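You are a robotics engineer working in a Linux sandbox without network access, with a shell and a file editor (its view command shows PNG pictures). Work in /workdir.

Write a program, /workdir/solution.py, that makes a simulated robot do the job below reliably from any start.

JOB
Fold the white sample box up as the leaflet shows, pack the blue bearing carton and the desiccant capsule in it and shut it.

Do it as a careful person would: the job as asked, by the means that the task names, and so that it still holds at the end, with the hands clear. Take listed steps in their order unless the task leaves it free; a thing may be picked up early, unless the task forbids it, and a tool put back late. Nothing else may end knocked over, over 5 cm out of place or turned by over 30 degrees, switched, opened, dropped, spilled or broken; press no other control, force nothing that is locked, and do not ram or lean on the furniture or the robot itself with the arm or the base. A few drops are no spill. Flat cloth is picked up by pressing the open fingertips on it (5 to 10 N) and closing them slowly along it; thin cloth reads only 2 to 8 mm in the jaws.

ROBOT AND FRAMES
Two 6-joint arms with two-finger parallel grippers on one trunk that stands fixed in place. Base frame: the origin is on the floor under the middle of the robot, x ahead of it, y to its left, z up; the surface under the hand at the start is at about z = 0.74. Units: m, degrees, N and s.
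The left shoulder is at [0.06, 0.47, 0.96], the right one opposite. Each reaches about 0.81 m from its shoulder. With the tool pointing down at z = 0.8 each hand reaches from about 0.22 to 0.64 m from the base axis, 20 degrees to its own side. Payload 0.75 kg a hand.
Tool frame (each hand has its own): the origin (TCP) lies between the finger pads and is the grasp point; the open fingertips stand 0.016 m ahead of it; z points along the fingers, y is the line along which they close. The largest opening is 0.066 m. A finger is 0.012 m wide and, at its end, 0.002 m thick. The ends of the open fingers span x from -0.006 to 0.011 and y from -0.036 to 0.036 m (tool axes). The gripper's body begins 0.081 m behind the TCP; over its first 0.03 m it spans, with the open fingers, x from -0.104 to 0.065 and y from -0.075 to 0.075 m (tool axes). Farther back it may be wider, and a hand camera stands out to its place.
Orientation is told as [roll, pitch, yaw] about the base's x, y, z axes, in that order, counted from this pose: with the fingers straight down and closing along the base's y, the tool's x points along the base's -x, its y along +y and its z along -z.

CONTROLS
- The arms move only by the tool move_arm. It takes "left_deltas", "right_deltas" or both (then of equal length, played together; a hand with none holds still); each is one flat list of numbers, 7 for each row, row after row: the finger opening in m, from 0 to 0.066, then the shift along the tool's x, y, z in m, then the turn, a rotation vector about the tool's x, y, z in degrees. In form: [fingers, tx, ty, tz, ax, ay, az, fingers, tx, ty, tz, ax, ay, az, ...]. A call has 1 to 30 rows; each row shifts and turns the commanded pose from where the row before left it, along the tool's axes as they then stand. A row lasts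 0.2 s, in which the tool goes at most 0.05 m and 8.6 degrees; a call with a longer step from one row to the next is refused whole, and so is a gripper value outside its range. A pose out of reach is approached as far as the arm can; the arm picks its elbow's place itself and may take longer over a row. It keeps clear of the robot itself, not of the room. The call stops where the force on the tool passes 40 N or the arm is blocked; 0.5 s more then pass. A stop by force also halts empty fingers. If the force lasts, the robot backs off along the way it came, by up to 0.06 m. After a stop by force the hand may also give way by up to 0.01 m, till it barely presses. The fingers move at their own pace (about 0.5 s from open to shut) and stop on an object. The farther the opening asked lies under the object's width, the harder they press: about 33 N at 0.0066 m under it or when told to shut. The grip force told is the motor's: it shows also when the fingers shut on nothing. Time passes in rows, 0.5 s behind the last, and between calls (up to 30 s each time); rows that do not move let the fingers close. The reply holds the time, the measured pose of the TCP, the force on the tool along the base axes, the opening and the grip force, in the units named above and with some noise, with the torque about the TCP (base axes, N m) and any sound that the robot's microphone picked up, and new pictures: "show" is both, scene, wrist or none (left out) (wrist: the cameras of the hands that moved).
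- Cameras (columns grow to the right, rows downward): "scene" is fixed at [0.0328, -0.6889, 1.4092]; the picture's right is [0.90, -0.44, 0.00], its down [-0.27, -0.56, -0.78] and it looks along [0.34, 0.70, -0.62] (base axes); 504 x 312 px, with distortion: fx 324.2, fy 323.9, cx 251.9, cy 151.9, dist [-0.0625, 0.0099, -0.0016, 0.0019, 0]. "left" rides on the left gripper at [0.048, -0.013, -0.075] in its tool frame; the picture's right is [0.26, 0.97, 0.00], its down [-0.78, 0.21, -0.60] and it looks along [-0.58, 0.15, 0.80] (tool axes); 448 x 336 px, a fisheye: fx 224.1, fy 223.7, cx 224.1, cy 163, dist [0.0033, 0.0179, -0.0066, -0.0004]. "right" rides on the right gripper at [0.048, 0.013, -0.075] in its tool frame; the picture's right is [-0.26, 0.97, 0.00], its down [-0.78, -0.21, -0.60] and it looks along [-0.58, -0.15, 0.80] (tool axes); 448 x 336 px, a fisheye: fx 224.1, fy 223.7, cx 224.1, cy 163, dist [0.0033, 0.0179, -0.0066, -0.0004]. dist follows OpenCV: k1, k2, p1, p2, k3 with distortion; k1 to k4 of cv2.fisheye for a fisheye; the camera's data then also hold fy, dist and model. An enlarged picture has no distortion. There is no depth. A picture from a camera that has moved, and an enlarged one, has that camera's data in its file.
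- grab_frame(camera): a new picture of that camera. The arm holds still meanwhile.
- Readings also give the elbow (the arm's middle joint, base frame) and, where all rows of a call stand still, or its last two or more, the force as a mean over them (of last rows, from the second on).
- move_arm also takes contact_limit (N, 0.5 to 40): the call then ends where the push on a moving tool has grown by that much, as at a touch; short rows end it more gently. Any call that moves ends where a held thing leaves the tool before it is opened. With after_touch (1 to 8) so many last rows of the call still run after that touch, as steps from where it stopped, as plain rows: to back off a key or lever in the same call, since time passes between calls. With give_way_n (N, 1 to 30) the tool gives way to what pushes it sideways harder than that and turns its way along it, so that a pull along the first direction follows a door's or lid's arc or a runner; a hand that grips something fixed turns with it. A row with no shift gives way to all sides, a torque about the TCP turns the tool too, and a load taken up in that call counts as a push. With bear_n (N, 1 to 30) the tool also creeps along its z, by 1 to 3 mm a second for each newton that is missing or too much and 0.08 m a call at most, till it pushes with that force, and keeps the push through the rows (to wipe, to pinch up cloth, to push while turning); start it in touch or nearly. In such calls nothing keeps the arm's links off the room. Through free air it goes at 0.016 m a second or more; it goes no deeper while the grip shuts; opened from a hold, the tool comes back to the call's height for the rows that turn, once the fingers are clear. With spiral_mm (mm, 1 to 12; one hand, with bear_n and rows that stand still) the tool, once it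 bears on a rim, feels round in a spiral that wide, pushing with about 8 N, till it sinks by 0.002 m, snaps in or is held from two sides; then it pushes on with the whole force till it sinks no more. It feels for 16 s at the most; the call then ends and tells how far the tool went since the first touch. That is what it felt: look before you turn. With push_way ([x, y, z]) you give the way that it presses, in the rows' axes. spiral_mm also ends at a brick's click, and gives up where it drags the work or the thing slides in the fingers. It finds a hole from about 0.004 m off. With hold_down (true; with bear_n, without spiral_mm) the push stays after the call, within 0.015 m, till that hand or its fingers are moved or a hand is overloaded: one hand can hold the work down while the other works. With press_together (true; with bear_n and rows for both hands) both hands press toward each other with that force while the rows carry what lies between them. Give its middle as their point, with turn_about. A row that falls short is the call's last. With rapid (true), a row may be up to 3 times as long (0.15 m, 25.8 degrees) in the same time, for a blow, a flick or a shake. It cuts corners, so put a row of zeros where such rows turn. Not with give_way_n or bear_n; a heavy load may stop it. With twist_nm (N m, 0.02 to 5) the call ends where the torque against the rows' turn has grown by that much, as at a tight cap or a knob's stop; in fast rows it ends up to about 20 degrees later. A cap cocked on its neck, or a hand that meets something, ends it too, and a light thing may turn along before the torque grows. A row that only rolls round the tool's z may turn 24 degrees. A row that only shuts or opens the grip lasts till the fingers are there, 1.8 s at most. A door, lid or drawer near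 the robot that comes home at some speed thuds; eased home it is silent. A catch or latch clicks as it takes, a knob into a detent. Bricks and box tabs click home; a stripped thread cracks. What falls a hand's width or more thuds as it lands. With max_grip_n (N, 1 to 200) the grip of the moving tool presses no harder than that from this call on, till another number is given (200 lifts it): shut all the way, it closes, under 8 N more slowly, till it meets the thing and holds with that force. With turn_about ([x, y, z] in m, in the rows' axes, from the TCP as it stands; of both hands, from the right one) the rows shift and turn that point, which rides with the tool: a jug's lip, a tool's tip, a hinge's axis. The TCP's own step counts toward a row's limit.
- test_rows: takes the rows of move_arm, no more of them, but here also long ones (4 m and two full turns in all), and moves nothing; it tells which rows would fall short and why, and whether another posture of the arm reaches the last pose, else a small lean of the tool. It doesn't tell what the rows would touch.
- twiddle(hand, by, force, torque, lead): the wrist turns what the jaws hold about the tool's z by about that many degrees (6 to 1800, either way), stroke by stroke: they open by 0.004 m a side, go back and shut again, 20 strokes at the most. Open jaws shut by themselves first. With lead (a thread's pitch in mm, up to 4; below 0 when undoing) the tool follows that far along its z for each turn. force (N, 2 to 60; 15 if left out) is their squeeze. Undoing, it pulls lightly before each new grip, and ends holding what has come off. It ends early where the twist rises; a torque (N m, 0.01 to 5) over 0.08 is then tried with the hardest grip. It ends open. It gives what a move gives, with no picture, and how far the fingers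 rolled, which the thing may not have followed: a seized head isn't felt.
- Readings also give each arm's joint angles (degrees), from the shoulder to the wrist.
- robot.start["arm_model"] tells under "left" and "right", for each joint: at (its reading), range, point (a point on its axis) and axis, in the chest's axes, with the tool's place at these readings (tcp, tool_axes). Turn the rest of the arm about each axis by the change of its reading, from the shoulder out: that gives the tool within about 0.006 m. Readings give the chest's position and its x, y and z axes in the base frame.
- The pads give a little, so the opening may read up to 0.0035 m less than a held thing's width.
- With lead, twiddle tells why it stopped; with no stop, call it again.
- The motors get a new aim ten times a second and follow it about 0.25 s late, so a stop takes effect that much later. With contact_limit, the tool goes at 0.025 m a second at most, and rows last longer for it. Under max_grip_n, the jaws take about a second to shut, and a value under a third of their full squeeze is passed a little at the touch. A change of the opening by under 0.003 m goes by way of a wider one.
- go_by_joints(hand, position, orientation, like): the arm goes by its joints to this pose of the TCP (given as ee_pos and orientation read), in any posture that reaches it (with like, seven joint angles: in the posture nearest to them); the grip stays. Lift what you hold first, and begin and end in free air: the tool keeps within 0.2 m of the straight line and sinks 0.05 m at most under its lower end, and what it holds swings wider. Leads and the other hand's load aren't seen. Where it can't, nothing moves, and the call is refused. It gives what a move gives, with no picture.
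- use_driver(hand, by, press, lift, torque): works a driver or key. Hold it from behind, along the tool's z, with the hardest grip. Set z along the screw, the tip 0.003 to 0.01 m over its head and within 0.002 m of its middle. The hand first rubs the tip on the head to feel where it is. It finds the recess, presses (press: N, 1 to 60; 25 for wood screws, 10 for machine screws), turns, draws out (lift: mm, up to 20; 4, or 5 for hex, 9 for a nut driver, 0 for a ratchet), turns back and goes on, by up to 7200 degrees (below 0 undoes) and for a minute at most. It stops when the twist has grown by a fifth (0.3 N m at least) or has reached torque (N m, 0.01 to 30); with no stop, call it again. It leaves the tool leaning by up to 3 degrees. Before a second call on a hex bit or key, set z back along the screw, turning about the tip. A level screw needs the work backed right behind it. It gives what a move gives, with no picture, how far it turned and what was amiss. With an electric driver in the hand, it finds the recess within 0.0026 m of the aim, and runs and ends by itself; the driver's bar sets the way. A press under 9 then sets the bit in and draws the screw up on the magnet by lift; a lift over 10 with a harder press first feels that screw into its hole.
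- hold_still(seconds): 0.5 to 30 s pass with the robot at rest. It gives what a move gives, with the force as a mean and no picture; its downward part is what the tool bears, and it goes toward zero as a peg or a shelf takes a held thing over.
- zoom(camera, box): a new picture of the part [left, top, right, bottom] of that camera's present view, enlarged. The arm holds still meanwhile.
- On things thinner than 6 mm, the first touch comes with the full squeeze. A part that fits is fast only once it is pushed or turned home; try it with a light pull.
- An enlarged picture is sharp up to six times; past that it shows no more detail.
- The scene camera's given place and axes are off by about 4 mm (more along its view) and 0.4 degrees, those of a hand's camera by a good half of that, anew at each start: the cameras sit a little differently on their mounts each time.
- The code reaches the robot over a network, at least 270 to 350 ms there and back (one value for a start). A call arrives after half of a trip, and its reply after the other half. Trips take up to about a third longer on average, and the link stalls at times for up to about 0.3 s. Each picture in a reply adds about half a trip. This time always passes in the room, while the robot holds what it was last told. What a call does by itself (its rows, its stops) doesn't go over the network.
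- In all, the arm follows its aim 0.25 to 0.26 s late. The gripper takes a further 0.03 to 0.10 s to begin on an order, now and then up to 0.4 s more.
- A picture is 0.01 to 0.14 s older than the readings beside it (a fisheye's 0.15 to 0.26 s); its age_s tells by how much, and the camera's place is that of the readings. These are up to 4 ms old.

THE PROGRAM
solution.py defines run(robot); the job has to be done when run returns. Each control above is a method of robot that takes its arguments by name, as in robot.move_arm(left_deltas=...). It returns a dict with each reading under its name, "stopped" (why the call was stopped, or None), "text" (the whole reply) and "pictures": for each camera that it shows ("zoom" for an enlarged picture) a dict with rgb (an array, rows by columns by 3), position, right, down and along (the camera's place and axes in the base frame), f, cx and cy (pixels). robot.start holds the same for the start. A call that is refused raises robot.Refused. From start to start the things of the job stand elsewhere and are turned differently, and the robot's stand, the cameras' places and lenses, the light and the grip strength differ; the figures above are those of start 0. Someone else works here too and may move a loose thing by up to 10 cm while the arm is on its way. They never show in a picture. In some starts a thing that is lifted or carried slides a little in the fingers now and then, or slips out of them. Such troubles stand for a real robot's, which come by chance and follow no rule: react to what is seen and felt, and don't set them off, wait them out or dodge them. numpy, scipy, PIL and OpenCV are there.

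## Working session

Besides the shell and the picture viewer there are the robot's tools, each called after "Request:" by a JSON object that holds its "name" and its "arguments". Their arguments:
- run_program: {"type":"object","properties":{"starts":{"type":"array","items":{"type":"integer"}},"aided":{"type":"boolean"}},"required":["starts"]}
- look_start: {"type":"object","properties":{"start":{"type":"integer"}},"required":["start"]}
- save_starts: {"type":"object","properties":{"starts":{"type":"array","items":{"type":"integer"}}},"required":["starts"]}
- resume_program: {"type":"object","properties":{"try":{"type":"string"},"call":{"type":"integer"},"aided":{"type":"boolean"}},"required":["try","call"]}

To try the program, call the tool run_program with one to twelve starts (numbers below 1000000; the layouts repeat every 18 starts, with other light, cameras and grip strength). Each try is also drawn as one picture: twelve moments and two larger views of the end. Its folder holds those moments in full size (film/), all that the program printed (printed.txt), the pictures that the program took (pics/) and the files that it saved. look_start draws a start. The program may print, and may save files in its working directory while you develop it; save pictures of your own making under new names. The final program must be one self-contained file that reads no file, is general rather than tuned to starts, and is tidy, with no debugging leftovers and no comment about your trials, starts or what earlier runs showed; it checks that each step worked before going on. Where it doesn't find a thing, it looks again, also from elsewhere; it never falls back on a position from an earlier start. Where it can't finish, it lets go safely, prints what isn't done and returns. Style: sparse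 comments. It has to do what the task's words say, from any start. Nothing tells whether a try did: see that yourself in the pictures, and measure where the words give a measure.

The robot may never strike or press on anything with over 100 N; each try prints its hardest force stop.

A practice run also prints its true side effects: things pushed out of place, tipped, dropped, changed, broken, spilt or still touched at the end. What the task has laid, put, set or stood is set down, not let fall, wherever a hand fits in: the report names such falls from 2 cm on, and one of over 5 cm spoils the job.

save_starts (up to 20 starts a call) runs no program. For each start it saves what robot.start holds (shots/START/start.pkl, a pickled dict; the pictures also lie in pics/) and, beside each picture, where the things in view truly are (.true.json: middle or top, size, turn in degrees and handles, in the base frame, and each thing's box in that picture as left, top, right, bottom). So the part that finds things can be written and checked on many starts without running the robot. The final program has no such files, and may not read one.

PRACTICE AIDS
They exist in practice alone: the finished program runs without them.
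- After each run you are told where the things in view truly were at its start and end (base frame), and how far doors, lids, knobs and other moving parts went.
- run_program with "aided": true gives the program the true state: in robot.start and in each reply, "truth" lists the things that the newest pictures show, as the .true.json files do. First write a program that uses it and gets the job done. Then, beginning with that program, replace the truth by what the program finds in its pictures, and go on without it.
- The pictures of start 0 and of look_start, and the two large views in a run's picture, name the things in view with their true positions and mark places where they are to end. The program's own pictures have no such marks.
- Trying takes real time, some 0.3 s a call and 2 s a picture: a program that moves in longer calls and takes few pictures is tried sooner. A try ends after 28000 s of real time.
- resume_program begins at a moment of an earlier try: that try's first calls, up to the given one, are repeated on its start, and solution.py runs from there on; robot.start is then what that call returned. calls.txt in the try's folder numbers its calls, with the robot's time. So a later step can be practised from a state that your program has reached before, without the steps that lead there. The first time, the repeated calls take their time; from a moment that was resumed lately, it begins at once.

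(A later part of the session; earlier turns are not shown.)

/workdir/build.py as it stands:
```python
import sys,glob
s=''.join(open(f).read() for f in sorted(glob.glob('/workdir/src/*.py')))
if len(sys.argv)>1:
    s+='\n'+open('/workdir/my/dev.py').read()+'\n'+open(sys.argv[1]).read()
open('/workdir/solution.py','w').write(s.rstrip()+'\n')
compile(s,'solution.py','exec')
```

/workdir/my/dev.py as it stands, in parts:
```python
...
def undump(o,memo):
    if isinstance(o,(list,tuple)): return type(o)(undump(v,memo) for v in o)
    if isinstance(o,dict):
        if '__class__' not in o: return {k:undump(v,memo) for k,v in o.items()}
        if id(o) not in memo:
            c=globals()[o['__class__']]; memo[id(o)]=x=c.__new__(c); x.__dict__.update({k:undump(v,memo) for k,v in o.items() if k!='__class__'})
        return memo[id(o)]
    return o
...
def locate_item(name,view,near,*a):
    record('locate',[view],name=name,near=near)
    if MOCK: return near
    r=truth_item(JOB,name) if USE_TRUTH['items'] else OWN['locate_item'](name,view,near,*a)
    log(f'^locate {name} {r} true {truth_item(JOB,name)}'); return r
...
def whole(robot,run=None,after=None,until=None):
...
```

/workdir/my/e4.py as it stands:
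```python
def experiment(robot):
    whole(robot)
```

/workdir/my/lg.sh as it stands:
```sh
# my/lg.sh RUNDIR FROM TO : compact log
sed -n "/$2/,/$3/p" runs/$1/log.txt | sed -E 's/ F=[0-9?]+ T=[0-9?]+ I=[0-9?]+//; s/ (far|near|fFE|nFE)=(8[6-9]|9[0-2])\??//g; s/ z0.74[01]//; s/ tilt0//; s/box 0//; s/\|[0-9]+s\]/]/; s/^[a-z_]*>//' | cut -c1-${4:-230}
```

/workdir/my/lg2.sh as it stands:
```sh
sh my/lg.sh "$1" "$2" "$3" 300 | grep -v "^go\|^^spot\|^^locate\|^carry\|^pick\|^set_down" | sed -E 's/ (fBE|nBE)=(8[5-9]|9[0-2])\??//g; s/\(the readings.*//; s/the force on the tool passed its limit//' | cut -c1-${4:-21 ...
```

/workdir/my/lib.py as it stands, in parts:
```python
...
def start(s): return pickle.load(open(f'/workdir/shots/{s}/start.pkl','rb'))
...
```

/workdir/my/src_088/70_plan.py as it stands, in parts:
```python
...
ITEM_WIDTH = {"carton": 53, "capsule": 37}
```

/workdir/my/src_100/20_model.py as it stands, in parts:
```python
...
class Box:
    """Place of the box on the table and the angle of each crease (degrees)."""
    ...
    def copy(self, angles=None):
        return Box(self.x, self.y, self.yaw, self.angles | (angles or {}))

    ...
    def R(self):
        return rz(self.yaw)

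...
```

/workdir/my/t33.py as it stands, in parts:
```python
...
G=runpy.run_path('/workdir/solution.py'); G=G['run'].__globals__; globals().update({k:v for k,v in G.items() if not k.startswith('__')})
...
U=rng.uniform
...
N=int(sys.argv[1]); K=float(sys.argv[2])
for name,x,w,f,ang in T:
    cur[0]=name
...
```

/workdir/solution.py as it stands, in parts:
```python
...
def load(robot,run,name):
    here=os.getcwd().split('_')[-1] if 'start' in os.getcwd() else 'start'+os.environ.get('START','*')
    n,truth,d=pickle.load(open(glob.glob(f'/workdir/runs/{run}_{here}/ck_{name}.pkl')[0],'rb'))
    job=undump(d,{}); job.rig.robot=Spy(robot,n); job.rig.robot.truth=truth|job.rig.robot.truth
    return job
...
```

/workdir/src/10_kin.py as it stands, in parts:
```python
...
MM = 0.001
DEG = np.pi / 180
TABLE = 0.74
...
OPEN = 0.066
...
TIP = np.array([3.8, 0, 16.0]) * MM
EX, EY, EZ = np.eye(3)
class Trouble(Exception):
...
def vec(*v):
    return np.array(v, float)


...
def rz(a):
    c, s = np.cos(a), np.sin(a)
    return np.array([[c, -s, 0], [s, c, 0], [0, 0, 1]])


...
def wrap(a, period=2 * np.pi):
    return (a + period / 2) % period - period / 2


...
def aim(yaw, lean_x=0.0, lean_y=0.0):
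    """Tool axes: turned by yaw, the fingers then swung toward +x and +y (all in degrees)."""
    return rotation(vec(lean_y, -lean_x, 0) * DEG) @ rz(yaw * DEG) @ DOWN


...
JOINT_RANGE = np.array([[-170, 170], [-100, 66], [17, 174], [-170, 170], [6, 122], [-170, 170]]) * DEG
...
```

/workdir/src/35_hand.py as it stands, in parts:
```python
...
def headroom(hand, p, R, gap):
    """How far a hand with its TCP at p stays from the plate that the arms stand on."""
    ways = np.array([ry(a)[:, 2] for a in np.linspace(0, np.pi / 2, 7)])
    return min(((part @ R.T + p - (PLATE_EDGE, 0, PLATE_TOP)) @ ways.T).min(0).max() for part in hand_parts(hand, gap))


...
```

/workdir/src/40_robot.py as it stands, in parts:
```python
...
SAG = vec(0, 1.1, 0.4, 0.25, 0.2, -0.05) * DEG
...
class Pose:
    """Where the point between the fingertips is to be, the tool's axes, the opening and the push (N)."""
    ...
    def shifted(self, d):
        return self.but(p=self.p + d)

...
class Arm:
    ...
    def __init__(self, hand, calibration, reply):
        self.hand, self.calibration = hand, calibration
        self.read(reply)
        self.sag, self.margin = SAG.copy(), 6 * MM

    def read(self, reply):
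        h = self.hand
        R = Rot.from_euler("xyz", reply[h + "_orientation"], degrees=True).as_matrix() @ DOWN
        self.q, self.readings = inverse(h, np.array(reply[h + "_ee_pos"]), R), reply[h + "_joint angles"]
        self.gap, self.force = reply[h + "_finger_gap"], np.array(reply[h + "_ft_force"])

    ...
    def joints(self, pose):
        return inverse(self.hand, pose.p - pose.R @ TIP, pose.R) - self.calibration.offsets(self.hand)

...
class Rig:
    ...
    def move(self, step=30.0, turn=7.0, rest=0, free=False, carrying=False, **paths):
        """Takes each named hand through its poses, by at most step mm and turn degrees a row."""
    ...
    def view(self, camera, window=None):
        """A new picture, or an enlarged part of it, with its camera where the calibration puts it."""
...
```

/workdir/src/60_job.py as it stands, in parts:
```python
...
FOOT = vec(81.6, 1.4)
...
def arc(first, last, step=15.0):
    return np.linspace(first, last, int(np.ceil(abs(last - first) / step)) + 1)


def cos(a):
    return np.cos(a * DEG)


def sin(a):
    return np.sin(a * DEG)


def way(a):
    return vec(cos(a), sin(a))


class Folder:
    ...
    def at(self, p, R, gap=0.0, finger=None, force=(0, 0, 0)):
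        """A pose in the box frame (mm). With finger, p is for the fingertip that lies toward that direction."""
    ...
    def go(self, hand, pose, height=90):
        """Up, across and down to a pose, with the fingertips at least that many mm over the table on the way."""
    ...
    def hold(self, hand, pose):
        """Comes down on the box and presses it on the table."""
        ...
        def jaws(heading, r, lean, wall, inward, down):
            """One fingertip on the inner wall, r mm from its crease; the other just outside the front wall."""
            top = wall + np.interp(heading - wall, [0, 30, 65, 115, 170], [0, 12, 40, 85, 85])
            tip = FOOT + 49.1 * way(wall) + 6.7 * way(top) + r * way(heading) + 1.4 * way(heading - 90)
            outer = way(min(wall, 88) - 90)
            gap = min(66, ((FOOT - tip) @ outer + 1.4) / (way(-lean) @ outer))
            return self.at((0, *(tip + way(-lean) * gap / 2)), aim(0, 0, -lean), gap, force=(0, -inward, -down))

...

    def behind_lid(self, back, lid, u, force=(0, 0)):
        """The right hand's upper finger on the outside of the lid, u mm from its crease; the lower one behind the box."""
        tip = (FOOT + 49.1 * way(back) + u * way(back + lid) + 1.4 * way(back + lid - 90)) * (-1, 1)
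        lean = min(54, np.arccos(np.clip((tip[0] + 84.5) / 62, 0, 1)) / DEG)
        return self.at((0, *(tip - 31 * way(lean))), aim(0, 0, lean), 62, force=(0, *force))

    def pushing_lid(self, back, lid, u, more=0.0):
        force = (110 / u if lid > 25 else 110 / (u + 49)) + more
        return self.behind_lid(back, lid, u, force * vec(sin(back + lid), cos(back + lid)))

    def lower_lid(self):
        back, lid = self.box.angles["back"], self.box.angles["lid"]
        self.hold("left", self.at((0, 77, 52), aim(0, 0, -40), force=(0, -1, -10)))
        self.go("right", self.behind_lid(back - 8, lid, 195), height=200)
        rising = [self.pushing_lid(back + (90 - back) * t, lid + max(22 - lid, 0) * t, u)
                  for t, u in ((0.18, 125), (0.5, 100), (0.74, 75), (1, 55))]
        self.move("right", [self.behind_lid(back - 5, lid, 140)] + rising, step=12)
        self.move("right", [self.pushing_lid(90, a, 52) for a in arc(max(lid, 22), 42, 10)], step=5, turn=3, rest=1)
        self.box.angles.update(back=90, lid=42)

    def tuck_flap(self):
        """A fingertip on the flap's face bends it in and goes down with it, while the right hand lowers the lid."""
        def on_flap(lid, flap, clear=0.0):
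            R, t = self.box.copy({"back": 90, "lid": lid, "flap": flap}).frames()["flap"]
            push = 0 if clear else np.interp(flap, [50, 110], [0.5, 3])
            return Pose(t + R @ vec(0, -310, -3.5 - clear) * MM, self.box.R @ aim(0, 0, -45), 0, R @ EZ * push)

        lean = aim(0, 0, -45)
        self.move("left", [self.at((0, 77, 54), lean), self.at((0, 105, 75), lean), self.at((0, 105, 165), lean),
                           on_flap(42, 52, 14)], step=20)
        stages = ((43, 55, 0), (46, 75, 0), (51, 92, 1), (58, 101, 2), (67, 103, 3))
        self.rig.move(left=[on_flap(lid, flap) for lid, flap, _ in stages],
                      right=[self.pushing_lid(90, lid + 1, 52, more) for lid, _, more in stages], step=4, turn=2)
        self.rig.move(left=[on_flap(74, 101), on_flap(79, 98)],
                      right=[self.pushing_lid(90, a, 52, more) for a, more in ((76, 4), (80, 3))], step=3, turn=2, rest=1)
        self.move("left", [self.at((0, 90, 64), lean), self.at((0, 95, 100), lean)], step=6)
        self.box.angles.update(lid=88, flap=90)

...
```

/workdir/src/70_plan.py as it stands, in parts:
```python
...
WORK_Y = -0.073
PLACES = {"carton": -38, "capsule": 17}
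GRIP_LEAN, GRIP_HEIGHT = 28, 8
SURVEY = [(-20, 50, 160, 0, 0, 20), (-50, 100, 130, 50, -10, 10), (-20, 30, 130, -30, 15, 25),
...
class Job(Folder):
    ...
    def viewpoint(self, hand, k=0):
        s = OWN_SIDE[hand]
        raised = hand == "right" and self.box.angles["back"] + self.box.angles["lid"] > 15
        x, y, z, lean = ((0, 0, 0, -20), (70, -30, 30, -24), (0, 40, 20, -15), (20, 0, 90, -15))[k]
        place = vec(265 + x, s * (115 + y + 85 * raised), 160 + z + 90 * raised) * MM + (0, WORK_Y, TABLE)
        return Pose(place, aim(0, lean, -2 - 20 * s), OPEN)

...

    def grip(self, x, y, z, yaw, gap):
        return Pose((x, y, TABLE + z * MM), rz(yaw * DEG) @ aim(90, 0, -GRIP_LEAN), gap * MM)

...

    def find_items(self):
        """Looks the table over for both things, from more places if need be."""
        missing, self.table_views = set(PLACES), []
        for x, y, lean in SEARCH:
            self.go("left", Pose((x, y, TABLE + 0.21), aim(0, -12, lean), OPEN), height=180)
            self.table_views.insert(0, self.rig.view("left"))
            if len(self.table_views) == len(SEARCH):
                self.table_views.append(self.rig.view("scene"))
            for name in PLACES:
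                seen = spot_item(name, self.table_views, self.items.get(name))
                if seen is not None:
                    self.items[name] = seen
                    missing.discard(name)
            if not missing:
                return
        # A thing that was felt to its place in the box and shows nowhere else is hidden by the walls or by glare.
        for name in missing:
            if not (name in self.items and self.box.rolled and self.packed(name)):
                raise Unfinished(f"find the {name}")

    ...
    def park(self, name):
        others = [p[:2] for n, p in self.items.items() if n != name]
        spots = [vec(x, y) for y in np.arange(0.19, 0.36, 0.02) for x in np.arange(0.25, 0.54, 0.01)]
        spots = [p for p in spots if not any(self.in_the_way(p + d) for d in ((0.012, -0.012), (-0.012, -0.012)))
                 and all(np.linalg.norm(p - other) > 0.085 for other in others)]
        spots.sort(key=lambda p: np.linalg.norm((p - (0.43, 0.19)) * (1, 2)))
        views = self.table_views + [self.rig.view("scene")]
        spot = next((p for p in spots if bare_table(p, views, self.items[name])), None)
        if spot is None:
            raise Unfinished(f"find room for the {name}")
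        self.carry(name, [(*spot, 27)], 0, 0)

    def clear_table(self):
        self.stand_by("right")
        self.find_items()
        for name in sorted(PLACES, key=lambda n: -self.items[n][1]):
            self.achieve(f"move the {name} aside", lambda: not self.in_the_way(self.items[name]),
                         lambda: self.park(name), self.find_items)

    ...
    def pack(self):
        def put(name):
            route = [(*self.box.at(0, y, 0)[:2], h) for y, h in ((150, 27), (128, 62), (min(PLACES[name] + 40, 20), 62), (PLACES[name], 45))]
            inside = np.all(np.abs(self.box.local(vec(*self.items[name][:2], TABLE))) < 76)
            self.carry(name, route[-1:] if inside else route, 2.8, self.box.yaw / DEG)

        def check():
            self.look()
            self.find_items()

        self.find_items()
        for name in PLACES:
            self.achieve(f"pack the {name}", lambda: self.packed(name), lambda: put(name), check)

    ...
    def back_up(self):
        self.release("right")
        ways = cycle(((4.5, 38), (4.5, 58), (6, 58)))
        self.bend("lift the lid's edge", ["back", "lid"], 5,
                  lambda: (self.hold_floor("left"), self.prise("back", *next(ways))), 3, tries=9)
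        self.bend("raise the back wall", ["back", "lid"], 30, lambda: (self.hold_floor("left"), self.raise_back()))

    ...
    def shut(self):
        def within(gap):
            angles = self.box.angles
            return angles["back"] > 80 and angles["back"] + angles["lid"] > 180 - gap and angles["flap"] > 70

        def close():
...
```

```bash
cd /workdir; cp -r src my/src_108; python3 - <<'E'
def sub(p,pairs):
    s=open(p).read()
    for a,b in pairs:
        assert s.count(a)==1,(a,s.count(a))
        s=s.replace(a,b)
    open(p,'w').write(s)
sub('src/40_robot.py',[('SAG.copy(), 6 * MM','SAG.copy(), 9 * MM')])
s=open('src/60_job.py').read()
old=s[s.index("    def behind_lid"):s.index("    def tuck_flap")]
new='''    def behind_lid(self, back, lid, u, force=(0, 0)):
        """The right hand's upper finger on the outside of the lid, u mm from its crease; the lower one backs the wall."""
        tip = (FOOT + 49.1 * way(back) + u * way(back + lid) + 1.4 * way(back + lid - 90)) * (-1, 1)
        inside = np.clip((u * sin(lid) - 1.4 * cos(lid) + 2.9) / 62, 0, 1)
        lean = min(np.interp(back, [35, 55], [54, 74]), 180 - back - np.arcsin(inside) / DEG)
        return self.at((0, *(tip - 31 * way(lean))), aim(0, 0, lean), 62, force=(0, *force))

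    def pushing_lid(self, back, lid, u, more=0.0):
        force = (110 / u if lid > 25 else 110 / (u + 49)) + more
        return self.behind_lid(back, lid, u, force * vec(sin(back + lid), cos(back + lid)))

    def lower_lid(self):
        """The back wall must stand before the lid tips, or the wings land on the ears."""
        back, lid = self.box.angles["back"], self.box.angles["lid"]
        u = np.interp(back + lid, [35, 65], [140, 55])
        first = self.behind_lid(back - 5, lid, u)
        self.hold("left", self.at((0, 77, 52), aim(0, 0, -40), force=(0, -1, -10)))
        self.go("right", first.shifted(self.box.R @ -EY * (40 + (153 - u) * max(0, cos(back + lid - 5))) * MM), height=200)
        # Sliding toward the lid's crease under load would bend that crease, so the finger gets there early.
        rising = [self.pushing_lid(back + (90 - back) * t, lid + max(22 - lid, 0) * t, u)
                  for t, u in ((0.15, (u + 55) / 2), (0.35, 55), (0.5, 55), (0.7, 56), (0.85, 57), (1, 57))]
        self.move("right", [first] + rising, step=10, turn=5)
        lid = max(lid, 42)
        self.move("right", [self.pushing_lid(90, a, 52) for a in arc(lid - 15, lid, 8)], step=5, turn=3, rest=1)
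        if np.linalg.norm(self.rig.right.pose.p - self.rig.right.goal.p) > 0.012:
            raise Trouble("the lid is caught")
        self.box.angles.update(back=90, lid=lid)

'''
sub('src/60_job.py',[(old,new),
('''        lean = aim(0, 0, -45)
        self.move("left", [self.at((0, 77, 54), lean), self.at((0, 105, 75), lean), self.at((0, 105, 165), lean),
                           on_flap(42, 52, 14)], step=20)
        stages = ((43, 55, 0), (46, 75, 0), (51, 92, 1), (58, 101, 2), (67, 103, 3))
''','''        lean, lid, flap = aim(0, 0, -45), self.box.angles["lid"], np.clip(self.box.angles["flap"], 25, 52)
        self.move("left", [self.at((0, 77, 54), lean), self.at((0, 105, 75), lean), self.at((0, 105, 165), lean),
                           on_flap(lid, flap, 14)], step=20)
        stages = [(max(lid, a), b, more) for a, b, more in ((43, flap + 3, 0), (46, 75, 0), (51, 92, 1), (58, 101, 2), (67, 103, 3))]
''')])
s=open('src/70_plan.py').read()
old=s[s.index("    def grip(self"):s.index("    def find_items")]
new='''    def grip(self, lean, x, y, z, yaw, gap):
        return Pose((x, y, TABLE + z * MM), rz(yaw * DEG) @ aim(90, 0, -lean), gap * MM)

    def grips(self, name, lean):
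        """The turns of the jaws that suit the thing, with the pose and the degrees left to the joints for each."""
        x, y, yaw = self.items[name]
        for turn in np.arange(-90, 71, 10.0) if name == "capsule" else wrap(yaw / DEG, 90) + vec(-90, 0, 90):
            pose = self.grip(lean, x, y, GRIP_HEIGHT, turn, 66)
            q = self.rig.left.joints(pose)
            yield turn, pose, np.minimum(q - JOINT_RANGE[:, 0], JOINT_RANGE[:, 1] - q).min() / DEG

    def grip_lean(self, name):
        return next((lean for lean in GRIP_LEANS if any(spare > 2 for *_, spare in self.grips(name, lean))), GRIP_LEANS[-1])

    def grip_yaw(self, name, lean):
        """The turn of the jaws that best suits the arm's reach and keeps them off the other thing."""
        def cost(turn, pose, spare):
            room = min([np.linalg.norm(pose.p[:2] + s * 0.04 * pose.R[:2, 1] - other[:2]) / MM
                        for n, other in self.items.items() if n != name for s in (1, -1)] + [55])
            clear = headroom("left", pose.p - pose.R @ TIP, pose.R, OPEN) / MM
            return abs(turn + 5) + 20 * max(0, 8 - spare) + 1000 * (spare < 1) + 5 * (55 - room) + 10 * max(0, 20 - clear)

        return min(self.grips(name, lean), key=lambda grip: cost(*grip))[0]

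    def pick(self, name, lean):
        """Homes in on the thing from above, looking again till it stays put; gives the turn of the jaws."""
        for _ in range(5):
            aimed, turn = self.items[name], self.grip_yaw(name, lean)
            self.go("left", self.grip(lean, *aimed[:2], 62, turn, 66), height=100)
            seen = locate_item(name, self.rig.view("left"), aimed)
            if seen is None:
                raise Trouble(f"the {name} is not where it was")
            self.items[name] = seen
            if np.linalg.norm((seen - aimed)[:2]) < 0.006 and abs(self.grip_yaw(name, lean) - turn) < 12:
                break
        else:
            raise Trouble(f"the {name} does not stay put")
        turn, gap = self.grip_yaw(name, lean), min(66, ITEM_WIDTH[name] + 20)
        self.move("left", [self.grip(lean, *seen[:2], z, turn, gap) for z in (40, GRIP_HEIGHT)], step=8, rest=1)
        self.move("left", self.grip(lean, *seen[:2], GRIP_HEIGHT, turn, 0), rest=2)
        self.check_hold(name)
        return turn

    def check_hold(self, name):
        if abs(self.rig.left.gap / MM - ITEM_WIDTH[name] + 1) > 5:
            raise Trouble(f"the {name} is not square in the fingers")

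    def carry(self, name, lean, route, floor, yaw):
        """Takes a thing along a route of (x, y, height in mm) and sets it down at the end of it, or else where it stood."""
        turn = self.pick(name, lean)
        (x, y, _), start = route[-1], self.items[name][:2]
        route = [(min(start[0], route[0][0]), max(start[1], route[0][1]), 27)] + route + [(x, y, floor + 12)]
        path = [self.grip(lean, *start, GRIP_HEIGHT + 27, turn, 0)]
        path += [self.grip(lean, *p, GRIP_HEIGHT + h, yaw, 0) for *p, h in route]
        try:
            self.move("left", path, step=15, turn=5, carrying=True)
        except Trouble:
            self.check_hold(name)
            here = self.rig.left.pose.p
            self.move("left", path[int(np.argmin([np.linalg.norm(pose.p - here) for pose in path]))::-1], step=15, turn=5)
            self.set_down(name, lean, *start, 0, turn)
            raise
        self.check_hold(name)
        self.set_down(name, lean, x, y, floor, yaw)

    def set_down(self, name, lean, x, y, floor, yaw):
        z, gap = GRIP_HEIGHT + floor, ITEM_WIDTH[name] + 11
        self.move("left", self.grip(lean, x, y, z - 1, yaw, 0), step=4, rest=2, carrying=True)
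        self.move("left", [self.grip(lean, x, y, height, yaw, gap) for height in (z, z, z, 70)], step=10)
        self.items[name] = vec(x, y, yaw * DEG)

'''
sub('src/70_plan.py',[(old,new),('GRIP_LEAN, GRIP_HEIGHT = 28, 8','GRIP_LEANS, GRIP_HEIGHT = (28, 34, 40), 8'),
('self.carry(name, [(*spot, 27)], 0, 0)','self.carry(name, self.grip_lean(name), [(*spot, 27)], 0, 0)'),
('''        def put(name):
''','''        def put(name):
            if self.grip_lean(name) > GRIP_LEANS[0]:
                return self.park(name)
'''),
('self.carry(name, route[-1:] if inside','self.carry(name, GRIP_LEANS[0], route[-1:] if inside'),
('lambda: put(name), check)','lambda: put(name), check, 6)'),
('lambda: self.park(name), self.find_items)','lambda: self.park(name), self.find_items, 6)'),
('''ways = cycle(((4.5, 38), (4.5, 58), (6, 58)))''','ways = cycle(((4.5, 38), (5, 38), (4.5, 58), (6, 58)))'),('3, tries=9)','3, tries=12)'),
('''            angles = self.box.angles
            return angles["back"] > 80 and angles["back"] + angles["lid"] > 180 - gap and angles["flap"] > 70
''','''            """The lid springs up again unless its flap is inside."""
            return self.box.angles["back"] > 78 and self.box.angles["back"] + self.box.angles["lid"] > 180 - gap
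''')])
E
python3 build.py my/e4.py; cat >> my/t33.py <<'E'
if len(sys.argv)>3:
    G['locate_item']=lambda n,v,a:a; Rig.view=lambda *a:None; Job.check_hold=lambda *a:None
    for name in PLACES:
        print(name)
        for y in np.arange(-.04,.42,.04):
            row=''
            for x in np.arange(.2,.72,.03):
                job=undump(d,{}); job.box=Box(.353,WORK_Y,0,lid()); job.items={name:vec(x,y,U(-1,1))}
                for h,a in job.rig.arms.items(): a.goal=job.viewpoint(h); a.q=a.joints(a.goal); a.sag=SAG.copy()
                ln=job.grip_lean(name)
                try: job.carry(name,ln,[(.43,.19,27)],0,0); row+=f'{ln:3d}'
                except Trouble as e: row+='  -'
            print(f'{y:5.2f}',row)
E
sed -i 's/^for name,x,w,f,ang in T:/T+=[("reshut",.353,6,lambda j:(j.lower_lid(),j.tuck_flap(),j.press_lid()),lambda:RO|dict(back=U(25,60),lid=U(20,58),flap=U(25,55)))]\nfor name,x,w,f,ang in T[-2:] if len(sys.argv)>3 else T:/' my/t33.py; python3 my/t33.py 40 1.3 items; NOBOX= LIM=6 LX=.4925 python3 my/mock.py 0 | grep -i "lid\|tuck\|DONE"
```

```text
shut turn 0.0 bad 0/40 []
reshut turn 0.0 bad 0/40 []
carton
-0.04  28 28 28 28 28 40 28  - 40 40  -  -  -  -  -  -  -  -
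 0.00  28 28 28 28 28 28  -  - 28 28  -  -  - 40  -  -  -  -
 0.04  28 28 28 28 28 28 28  - 28 28 28 28 34  -  -  -  -  -
 0.08  28 28 28 28 28 28 28 28 28 28 28  -  - 28 40  -  -  -
 0.12  28 28 28 28 28 28 28 28 28 28 28 28 28 34  -  -  -  -
 0.16  28 28 28 28 28 28 28 28 28 28 28 28 28  - 28  - 40  -
 0.20  28 28 28 28 28 28 28 28 28 28 28 28 28 28 28  -  -  -
 0.24  28 28 28 28 28 28 28 28 28 28 28 28 28 28 28 28  - 40
 0.28  28 28 28 28 28 28 28 28 28 28 28 28 28 28 28 28 28  -
 0.32  28 28 28 28 28 28 28 28 28 28 28 28 28 28 28  - 28 34
 0.36  28 28 28 28 28 28 28 28 28 28 28 28 28 28 28  - 28 34
 0.40  28 28 28 28 28 28 28 28 28 28 28 28 28 28 28 28  - 28
capsule
-0.04  28 28 28 28 28 28 28 28 28 28  - 34  -  -  -  -  -  -
 0.00  28 28 28 28 28 28 28 28 28 28 28 28  - 40  -  -  -  -
 0.04  28 28 28 28 28 28 28 28 28 28 28 28 28 34 40  -  -  -
 0.08  28 28 28 28 28 28 28 28 28 28 28 28 28  -  -  -  -  -
 0.12  28 28 28 28 28 28 28 28 28 28 28 28 28 28 28  - 40  -
 0.16  28 28 28 28 28 28 28 28 28 28 28 28 28 28 28  - 34  -
 0.20  28 28 28 28 28 28 28 28 28 28 28 28 28 28 28 28  -  -
 0.24  28 28 28 28 28 28 28 28 28 28 28 28 28 28 28 28 28 34
 0.28  28 28 28 28 28 28 28 28 28 28 28 28 28 28 28 28 28 28
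 0.32  28 28 28 28 28 28 28 28 28 28 28 28 28 28 28 28 28 28
 0.36  28 28 28 28 28 28 28 28 28 28 28 28 28 28 28 28 28 28
 0.40  28 28 28 28 28 28 28 28 28 28 28 28 28 28 28 28 28 28
  ! fold_wing:1379<lid_folded:1913<persist:1956 box=-4(r:root- b:flap)
  ! fold_wing:1380<lid_folded:1913<persist:1956 box=-0(r:root- b:flap)
  ! flatten_wing:1397<lid_folded:1915<persist:1956 box=2(r:root- b:flap)
  ! flatten_wing:1398<lid_folded:1915<persist:1956 box=6(r:root- b:flap)
  ! fold_wing:1379<lid_folded:1913<persist:1956 box=-6(r:root+ b:flap)
  ! fold_wing:1380<lid_folded:1913<persist:1956 box=-3(r:root+ b:flap)
  ! flatten_wing:1397<lid_folded:1915<persist:1956 box=2(r:root- b:flap)
  ! flatten_wing:1398<lid_folded:1915<persist:1956 box=6(r:root- b:flap)
  ! lower_lid:1503<close:1926<shut:1930<persist:1956 box=-61(r:rail b:lid)
  ! lower_lid:1505<close:1926<shut:1930<persist:1956 box=-40(r:rail b:lid)
DONE
```

```bash
cd /workdir; python3 - <<'E'
s=open('my/t33.py').read()
s=s.replace("""except Trouble as e: row+='  -'""","""except Trouble as e:
                    import traceback
                    q=lastq[0]; m=np.minimum(q-JOINT_RANGE[:,0],JOINT_RANGE[:,1]-q)/DEG; fr=[f.name for f in traceback.extract_tb(e.__traceback__)]
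                    row+=' '+('g' if 'go' in fr else 'p' if 'pick' in fr else 's' if 'set_down' in fr else 'c')+(str(e)[-1] if 'order' in str(e) else 'j' if 'jump' in str(e) else chr(65+m.argmin()))""")
open('my/t33.py','w').write(s)
E
python3 my/t33.py 1 1.3 items
```

```text
shut turn 0.0 bad 0/1 []
reshut turn 0.0 bad 0/1 []
carton
-0.04  28 28 28 28 cF 28 cF cj 28 cB cB cF pB gB gC gC gB gB
 0.00  28 28 28 28 28 28 cF 28 28 28 cB cj cB cB gB gB gB gC
 0.04  28 28 28 28 28 28 28 28 28 28 28 28 40 cF gB gB gB gC
 0.08  28 28 28 28 28 28 28 28 28 28 28 cj 28 40 pB cB gB gB
 0.12  28 28 28 28 28 28 28 28 28 28 28 28 28 28 28 cF gB gB
 0.16  28 28 28 28 28 28 28 28 28 28 28 28 28 40 28 34 gB gB
 0.20  28 28 28 28 28 28 28 28 28 28 28 28 cF 28 34 cj 28 pB
 0.24  28 28 28 28 28 28 28 28 28 28 28 28 28 28 28 40 40 gB
 0.28  28 28 28 28 28 28 28 28 28 28 28 28 28 28 40 28 cB 34
 0.32  28 28 28 28 28 28 28 28 28 28 28 28 28 28 28 cF cj cj
 0.36  28 28 28 28 28 28 28 28 28 28 28 28 28 28 28 28 28 28
 0.40  28 28 28 28 28 28 28 28 28 28 28 28 28 28 28 gF 28 gF
capsule
-0.04  28 28 28 28 28 28 28 28 28 28 cB 34 cB gB gB gB gC gB
 0.00  28 28 28 28 28 28 28 28 28 28 28 28 cF 40 pB gB gC gC
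 0.04  28 28 28 28 28 28 28 28 28 28 28 28 28 34 40 pB gC gC
 0.08  28 28 28 28 28 28 28 28 28 28 28 28 28 cF cj cj pB gC
 0.12  28 28 28 28 28 28 28 28 28 28 28 28 28 28 28 cB 40 gB
 0.16  28 28 28 28 28 28 28 28 28 28 28 28 28 28 28 cF 34 pB
 0.20  28 28 28 28 28 28 28 28 28 28 28 28 28 28 28 28 cF cF
 0.24  28 28 28 28 28 28 28 28 28 28 28 28 28 28 28 28 28 34
 0.28  28 28 28 28 28 28 28 28 28 28 28 28 28 28 28 28 28 28
 0.32  28 28 28 28 28 28 28 28 28 28 28 28 28 28 28 28 28 28
 0.36  28 28 28 28 28 28 28 28 28 28 28 28 28 28 28 28 28 28
 0.40  28 28 28 28 28 28 28 28 28 28 28 28 28 28 28 28 28 28
```

```bash
cd /workdir; grep -n "GRIP_LEANS\|def off_stops\|def lower_lid" src/*.py | cut -c1-160
cat > my/t34.py <<'E'
import runpy,pickle,numpy as np
G=runpy.run_path('/workdir/solution.py'); G=G['run'].__globals__; globals().update({k:v for k,v in G.items() if not k.startswith('__')})
n,t,d=pickle.load(open('/workdir/runs/107_start2016/ck_sides.pkl','rb')); job=undump(d,{})
for x,y in ((.59,.08),(.62,.08),(.65,.16),(.5,-.04)):
    job.items={'capsule':vec(x,y,0)}
    for lean in GRIP_LEANS:
        print((x,y),lean,' '.join(f'{t:.0f}:'+','.join(f'{v:.0f}' for v in (job.rig.left.joints(p)/DEG)[[1,3,4,5]]) for t,p,s in job.grips('capsule',lean) if s>-1))
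for lean in GRIP_LEANS: print(lean,(job.rig.left.joints(job.grip(lean,.43,.19,35,0,0))/DEG).round(),(job.rig.left.joints(job.grip(lean,.43,.19,35,-20,0))/DEG).round())
E
python3 my/t34.py
```

```text
src/40_robot.py:62:    def off_stops(self, pose):
src/60_job.py:369:    def lower_lid(self):
src/70_plan.py:7:GRIP_LEANS, GRIP_HEIGHT = (28, 34, 40), 8
src/70_plan.py:186:        return next((lean for lean in GRIP_LEANS if any(spare > 2 for *_, spare in self.grips(name, lean))), GRIP_LEANS[-1])
src/70_plan.py:294:            if self.grip_lean(name) > GRIP_LEANS[0]:
src/70_plan.py:298:            self.carry(name, GRIP_LEANS[0], route[-1:] if inside else route, 2.8, self.box.yaw / DEG)
(0.59, 0.08) 28 10:67,-25,57,-126 20:63,-23,49,-136 30:60,-19,42,-148 40:58,-12,38,-164 60:58,6,36,161 70:59,15,39,144
(0.59, 0.08) 34 10:64,-34,51,-118 20:60,-33,42,-126 30:58,-29,34,-138 40:56,-20,28,-156 60:55,11,25,156 70:56,24,29,135
(0.59, 0.08) 40 10:63,-44,47,-108 20:59,-46,37,-114 30:56,-44,27,-123 40:54,-36,19,-140 60:54,22,15,145 70:55,40,21,118
(0.62, 0.08) 28 40:65,-11,45,-164 60:64,4,42,164 70:65,12,45,148
(0.62, 0.08) 34 30:64,-25,40,-141 40:61,-18,34,-157 60:60,7,30,162 70:61,19,34,142
(0.62, 0.08) 40 20:65,-40,43,-120 30:62,-38,33,-129 40:59,-30,24,-145 50:58,-12,19,-171 60:58,13,19,156 70:59,31,24,130
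(0.65, 0.16) 28 30:65,-21,50,-139 40:62,-17,44,-152 50:60,-10,40,-167 70:60,7,38,159
(0.65, 0.16) 34 20:66,-33,52,-121 30:62,-31,42,-130 40:59,-26,34,-142 50:57,-17,29,-160 70:57,12,27,154
(0.65, 0.16) 40 20:65,-43,47,-111 30:60,-44,37,-117 40:57,-41,27,-128 50:56,-31,19,-146 70:55,23,17,143
(0.5, -0.04) 28 10:67,-20,52,-142 20:64,-15,45,-155 30:62,-9,41,-170 50:62,8,41,157 60:63,15,44,141 70:66,20,50,128
(0.5, -0.04) 34 10:63,-29,43,-133 20:60,-24,35,-146 30:59,-15,30,-164 50:59,13,29,151 60:60,24,34,133 70:63,30,41,119
(0.5, -0.04) 40 0:66,-42,47,-114 10:61,-42,36,-120 20:58,-38,27,-132 30:57,-26,20,-152 50:57,24,19,141 60:58,38,26,119 70:61,42,35,106
28 [-26.  31. 106. -43.  38. -89.] [-25.  36.  96. -36.  51. -77.]
34 [-23.  32. 108. -54.  39. -77.] [-22.  37.  97. -43.  54. -70.]
40 [-21.  33. 109. -65.  42. -66.] [-20.  39.  97. -50.  57. -64.]
```

```bash
cd /workdir; cat > my/sub.py <<'E'
def sub(p,pairs):
    s=open(p).read()
    for a,b in pairs:
        assert s.count(a)==1,(a,s.count(a))
        s=s.replace(a,b)
    open(p,'w').write(s)
E
python3 - <<'E'
import sys; sys.path.insert(0,'my')
from sub import sub
sub('src/70_plan.py',[('''        for turn in np.arange(-90, 71, 10.0) if name == "capsule" else wrap(yaw / DEG, 90) + vec(-90, 0, 90):
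            pose = self.grip(lean, x, y, GRIP_HEIGHT, turn, 66)
            q = self.rig.left.joints(pose)
''','''        square = wrap(yaw / DEG, 90) + vec(-90, 0, 90)
        for turn in np.arange(-90, 61, 10.0) if name == "capsule" else np.r_[square, square - 12, square + 12]:
            pose = self.grip(lean, x, y, GRIP_HEIGHT, turn, 66)
            q = self.rig.left.joints(pose)
            q[5] = wrap(q[5] + np.pi / 2) - np.pi / 2
'''),
('''            return abs(turn + 5) + 20 * max(0, 8 - spare) + 1000 * (spare < 1) + 5 * (55 - room) + 10 * max(0, 20 - clear)
''','''            askew = abs(wrap(turn - self.items[name][2] / DEG, 90)) * (name == "carton")
            return abs(turn + 5) + 20 * (max(0, 8 - spare) + askew) + 1000 * (spare < 1) + 5 * (55 - room) + 10 * max(0, 20 - clear)
''')])
E
python3 build.py my/e4.py; python3 my/t33.py 1 1.3 items
```

```text
shut turn 0.0 bad 0/1 []
reshut turn 0.0 bad 0/1 []
carton
-0.04  28 28 28 28 28 28 28 28 28 gB gB 40 pB gB gC gC gB gB
 0.00  28 28 28 28 28 28 28 28 28 28 28 28 gB 40 gB gB gB gC
 0.04  28 28 28 28 28 28 28 28 28 28 28 28 28 40 pB gB gB gC
 0.08  28 28 28 28 28 28 28 28 28 28 28 28 28 28 40 gB gB gB
 0.12  28 28 28 28 28 28 28 28 28 28 28 28 28 28 28 40 gB gB
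 0.16  28 28 28 28 28 28 28 28 28 28 28 28 28 28 28 28 pB gB
 0.20  28 28 28 28 28 28 28 28 28 28 28 28 28 28 28 gB 28 40
 0.24  28 28 28 28 28 28 28 28 28 28 28 28 28 28 28 28 28 gB
 0.28  28 28 28 28 28 28 28 28 28 28 28 28 28 28 28 28 gB 28
 0.32  28 28 28 28 28 28 28 28 28 28 28 28 28 28 28 pB gB 40
 0.36  28 28 28 28 28 28 28 28 28 28 28 28 28 28 28 28 28 28
 0.40  28 28 28 28 28 28 28 28 28 28 28 28 28 28 28 28 28 28
capsule
-0.04  28 28 28 28 28 28 28 28 28 28 28 34 pB gB gB gB gC gB
 0.00  28 28 28 28 28 28 28 28 28 28 28 28 34 40 gB gB gC gC
 0.04  28 28 28 28 28 28 28 28 28 28 28 28 28 34 40 gB gC gC
 0.08  28 28 28 28 28 28 28 28 28 28 28 28 28 28 34 40 gB gC
 0.12  28 28 28 28 28 28 28 28 28 28 28 28 28 28 28 34 40 gB
 0.16  28 28 28 28 28 28 28 28 28 28 28 28 28 28 28 28 34 pB
 0.20  28 28 28 28 28 28 28 28 28 28 28 28 28 28 28 28 28 40
 0.24  28 28 28 28 28 28 28 28 28 28 28 28 28 28 28 28 28 34
 0.28  28 28 28 28 28 28 28 28 28 28 28 28 28 28 28 28 28 28
 0.32  28 28 28 28 28 28 28 28 28 28 28 28 28 28 28 28 28 28
 0.36  28 28 28 28 28 28 28 28 28 28 28 28 28 28 28 28 28 28
 0.40  28 28 28 28 28 28 28 28 28 28 28 28 28 28 28 28 28 28
```

```bash
cd /workdir; cat > my/e5.py <<'E'
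def experiment(robot):
    whole(robot,'108','packed')
E
python3 build.py my/e5.py; cat build.py
```

```text
import sys,glob
s=''.join(open(f).read() for f in sorted(glob.glob('/workdir/src/*.py')))
if len(sys.argv)>1:
    s+='\n'+open('/workdir/my/dev.py').read()+'\n'+open(sys.argv[1]).read()
open('/workdir/solution.py','w').write(s.rstrip()+'\n')
compile(s,'solution.py','exec')
```

Request:
{"name": "resume_program", "arguments": {"try": "108_start2050", "call": 409, "aided": true}}

```text
start 2050: the program ran to its end; ended at 1094 s after 19 calls; force stops 1, the hardest at 40 N; side effects: none; picture: runs/109_start2050/film.png
truly, at the start (base frame, m): white sample box middle [0.397, -0.188, 0.741], turned 164.0 degrees; blue bearing carton middle [0.284, 0.148, 0.75], turned 122.0 degrees; white sample box inside top [0.397, -0.189, 0.743], turned 164.0 degrees; desiccant capsule middle [0.231, 0.255, 0.75], turned -20.0 degrees; white sample box right side middle [0.3, -0.159, 0.741], turned to -0.0 degrees (shut 90.0, open 0.0); white sample box right front ear middle [0.33, -0.056, 0.741], turned to -0.0 degrees (shut 90.0, open 0.0); white sample box right back ear middle [0.271, -0.261, 0.741], turned to 0.0 degrees (shut 90.0, open 0.0); white sample box front wall middle [0.427, -0.086, 0.741], turned to -0.0 degrees (shut 90.0, open 0.0); white sample box back wall middle [0.368, -0.29, 0.741], turned to -0.0 degrees (shut 90.0, open 0.0); white sample box wall top middle [0.435, -0.059, 0.741], turned to -0.0 degrees (shut 90.0, open 0.0); white sample box inner wall middle [0.442, -0.032, 0.741], turned to 0.0 degrees (shut 90.0, open 0.0); white sample box left side middle [0.494, -0.216, 0.741], turned to -0.0 degrees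 (shut 90.0, open 0.0); white sample box left front ear middle [0.524, -0.113, 0.741], turned to -0.0 degrees (shut 90.0, open 0.0); white sample box right lid wing middle [0.251, -0.364, 0.741], turned to 0.0 degrees (shut 90.0, open 0.0); white sample box left back ear middle [0.465, -0.317, 0.741], turned to 0.0 degrees (shut 90.0, open 0.0); white sample box lid middle [0.339, -0.387, 0.741], turned to 0.0 degrees (shut 90.0, open 0.0)
truly, at the end (base frame, m): white sample box middle [0.351, -0.076, 0.741], turned -179.0 degrees; white sample box inside top [0.351, -0.078, 0.743], turned -179.0 degrees; white sample box right back ear middle [0.304, -0.156, 0.766], turned to 89.4 degrees (shut 90.0, open 0.0); white sample box back wall middle [0.353, -0.159, 0.766], turned to 87.4 degrees (shut 90.0, open 0.0); white sample box lid middle [0.351, -0.083, 0.79], turned to 92.7 degrees (shut 90.0, open 0.0); white sample box right lid wing middle [0.28, -0.082, 0.771], turned to 91.2 degrees (shut 90.0, open 0.0); white sample box right side middle [0.275, -0.078, 0.766], turned to 89.2 degrees (shut 90.0, open 0.0); white sample box left side middle [0.428, -0.074, 0.766], turned to 89.2 degrees (shut 90.0, open 0.0); white sample box wall top middle [0.349, 0.002, 0.791], turned to 88.3 degrees (shut 90.0, open 0.0); white sample box lid flap middle [0.35, -0.006, 0.77], turned to 86.9 degrees (shut 90.0, open 0.0); white sample box right front ear middle [0.302, 0.001, 0.766], turned to 89.6 degrees (shut 90.0, open 0.0); white sample box inner wall middle [0.35, -0.001, 0.766], turned to 90.8 degrees (shut 90.0, open 0.0); white sample box front wall middle [0.349, 0.006, 0.766], turned to 89.4 degrees (shut 90.0, open 0.0)
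truly, parts that move: white sample box right side turns from 90 (shut) to 0 (open) degrees: -0 at the start, -0.1 to 160.7 on the way, 89.2 at the end; white sample box right front ear turns from 90 (shut) to 0 (open) degrees: -0 at the start, -76.5 to 172 on the way, 89.6 at the end; white sample box right back ear turns from 90 (shut) to 0 (open) degrees: 0 at the start, -76.5 to 170 on the way, 89.4 at the end; white sample box front wall turns from 90 (shut) to 0 (open) degrees: -0 at the start, -0.3 to 90.7 on the way, 89.4 at the end; white sample box back wall turns from 90 (shut) to 0 (open) degrees: -0 at the start, -0 to 89.8 on the way, 87.4 at the end; white sample box wall top turns from 90 (shut) to 0 (open) degrees: -0 at the start, -0.6 to 99.6 on the way, 88.3 at the end; white sample box inner wall turns from 90 (shut) to 0 (open) degrees: 0 at the start, 0 to 110.3 on the way, 90.8 at the end; white sample box left side turns from 90 (shut) to 0 (open) degrees: -0 at the start, -0 to 149.4 on the way, 89.2 at the end
DONE
```

```bash
cd /workdir; sh my/lg.sh 109_start2050 "hold" NOTHING 300 | sed -E 's/ (fBE|nBE)=(8[5-9]|9[0-2])\??//g' | cut -c1-200; grep -n "def experiment" -A2 solution.py
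```

```text
go [410] .351 -0.075 1.1 B=16 L=18? Fl=53 fW=93? nW=92 |l*[ 1 79 63] e[ 1 2 -4] g0 F[-3 4 3] |r [ -90 -196 247] e[-1 1 -3] g66 F[-1 0 1] 
hold [411] .352 -0.076 1.1 B=16 L=18? Fl=53 fW=93? nW=92 |l*[ 0 79 52] e[ 0 2 -0] g0 F[ 0 2 17] |r [ -90 -196 247] e[-1 1 -3] g66 F[-1 -1 -0] 
go [412] .352 -0.076 1.1 B=16? L=18 Fl=53 fW=93 nW=92 |l [ 0 79 52] e[ 0 2 -0] g0 F[ 1 1 17] |r*[  1 -323  52] e[ 1 -1 -1] g62 F[-6 1 5] 
lower_lid [413] .352 -0.076 1.1 B=84 L=30 Fl=53? fW=93 nW=92 |l [ 0 79 52] e[ 0 2 -0] g0 F[ 1 0 18] |r*[ 0 -75 74] e[ 0 -2 -1] g62 F[-2 -4 -6] 
lower_lid [414] .352 -0.076 1.1 B=90 L=43 Fl=53 fW=93 nW=92 |l [ 0 79 52] e[ 0 2 -0] g0 F[ 0 1 17] |r*[ -0 -65 64] e[-0 1 -1] g62 F[-0 -1 -6] 
tuck_flap [415] .351 -0.074 1.7 B=90 L=43 Fl=53 fW=93 nW=92 |l*[ -0 48 179] e[-0 -1 -0] g0 F[-9 10 -1] |r [ -1 -64 64] e[-1 2 -1] g62 F[ 0 -1 -6] 
tuck_flap [416] .351 -0.074 1.7 B=88 L=70 Fl=106 fW=93 nW=92 |l*[-1 66 86] e[-1 -1 1] g0 F[2 1 5] |r*[ -1 -60 53] e[-1 -1 -1] g62 F[-2 -4 0] 
tuck_flap [417] .351 -0.076 1.1 B=87 L=89 Fl=90 fW=92 nW=91 |l*[-0 72 55] e[-0 -1 1] g0 F[2 0 2] |r*[ -2 -61 40] e[-2 -4 -6] g62 F[-4 -7 8] 
tuck_flap [418] .351 -0.076 1.1 B=88 L=90 Fl=90 fW=92 nW=91 |l*[-1 95 99] e[-1 -0 -1] g0 F[ 7 -9 -7] |r [ -1 -60 39] e[-1 -3 -6] g62 F[-4 -4 6] 
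press_lid [419] .351 -0.076 1.1 B=87 L=93 Fl=87 fW=92 nW=91 |l*[-2 63 51] e[-2 2 -1] g32 F[-8 14 12] |r [ -4 -59 39] e[-4 -1 -7] g62 F[-3 -3 4] 
press_lid [420] .351 -0.076 1.1 B=87 L=93 Fl=87 fW=92 nW=91 |l [-1 63 51] e[-1 2 -1] g32 F[-7 12 13] |r*[ -3 -108 123] e[-3 -0 -2] g62 F[ 9 7 -6] 
press_lid [421] .351 -0.076 1.1 B=87 L=93 Fl=87 fW=92 nW=91? |l*[ -1 62 105] e[-1 1 -5] g32 F[ 1 -3 -7] |r [ -3 -108 123] e[-3 -1 -2] g62 F[ 7 6 -6] 
go [422] .351 -0.076 1.1 B=87 L=93 Fl=87 fW=92 nW=91 |l*[-88 118 160] e[ 0 -0 -0] g66 F[ 10 -12 -2] |r [ -3 -108 124] e[-3 -1 -2] g62 F[ 6 5 -6] 
go [423] .351 -0.076 1.1 B=87? L=93 Fl=87 fW=92 nW=91 |l [-88 118 161] e[ 1 -0 1] g66 F[ 9 -10 -3] |r*[ -90 -196 251] e[-1 0 1] g66 F[8 6 1] 
^err 1 1 0  q0.35
^after shut the lid
CHECKPOINT shut call 426
go [427] .351 -0.076 1.1 B=87 L=93 Fl=87 fW=92 nW=91 |l*[-46 346 205] e[-1 -1 5] g66 F[ 8 -8 -1] |r [ -91 -196 251] e[-2 -0 1] g66 F[ 5 3 -0] 
go [428] .351 -0.076 1.1 B=87 L=93 Fl=87 fW=92 nW=91 |l [-47 346 205] e[-1 -0 5] g66 F[ 6 -6 -1] |r*[ -55 -193 199] e[-1 -0 -1] g66 F[ 2 -0 5] 
2186:def experiment(robot):
2187-    whole(robot,'108','packed')
```

```bash
cd /workdir; python3 build.py my/e4.py; NOBOX=1 LIM=6 LX=.4925 python3 my/mock.py 2 | tail -8
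```

```text
  ! pick:1752<carry:1762<park:1817<clear_table:1823<persist:1959 leaflet=-57(l:f- w:leaflet)
  ! carry:1768<park:1817<clear_table:1823<persist:1959 leaflet=-51(l:f- w:leaflet)
  ! go:1181<drag:1209<slide:1704<bring:1706<persist:1959 leaflet=-52(r:bracket w:leaflet)
  ! drag:1211<slide:1704<bring:1706<persist:1959 leaflet=-58(r:bracket w:leaflet)
  ! drag:1218<slide:1704<bring:1706<persist:1959 leaflet=-53(r:bracket w:leaflet)
  ! crease_top:1425<front_rolled:1901<persist:1959 joint=3(left q2)
DONE
clock 799
```

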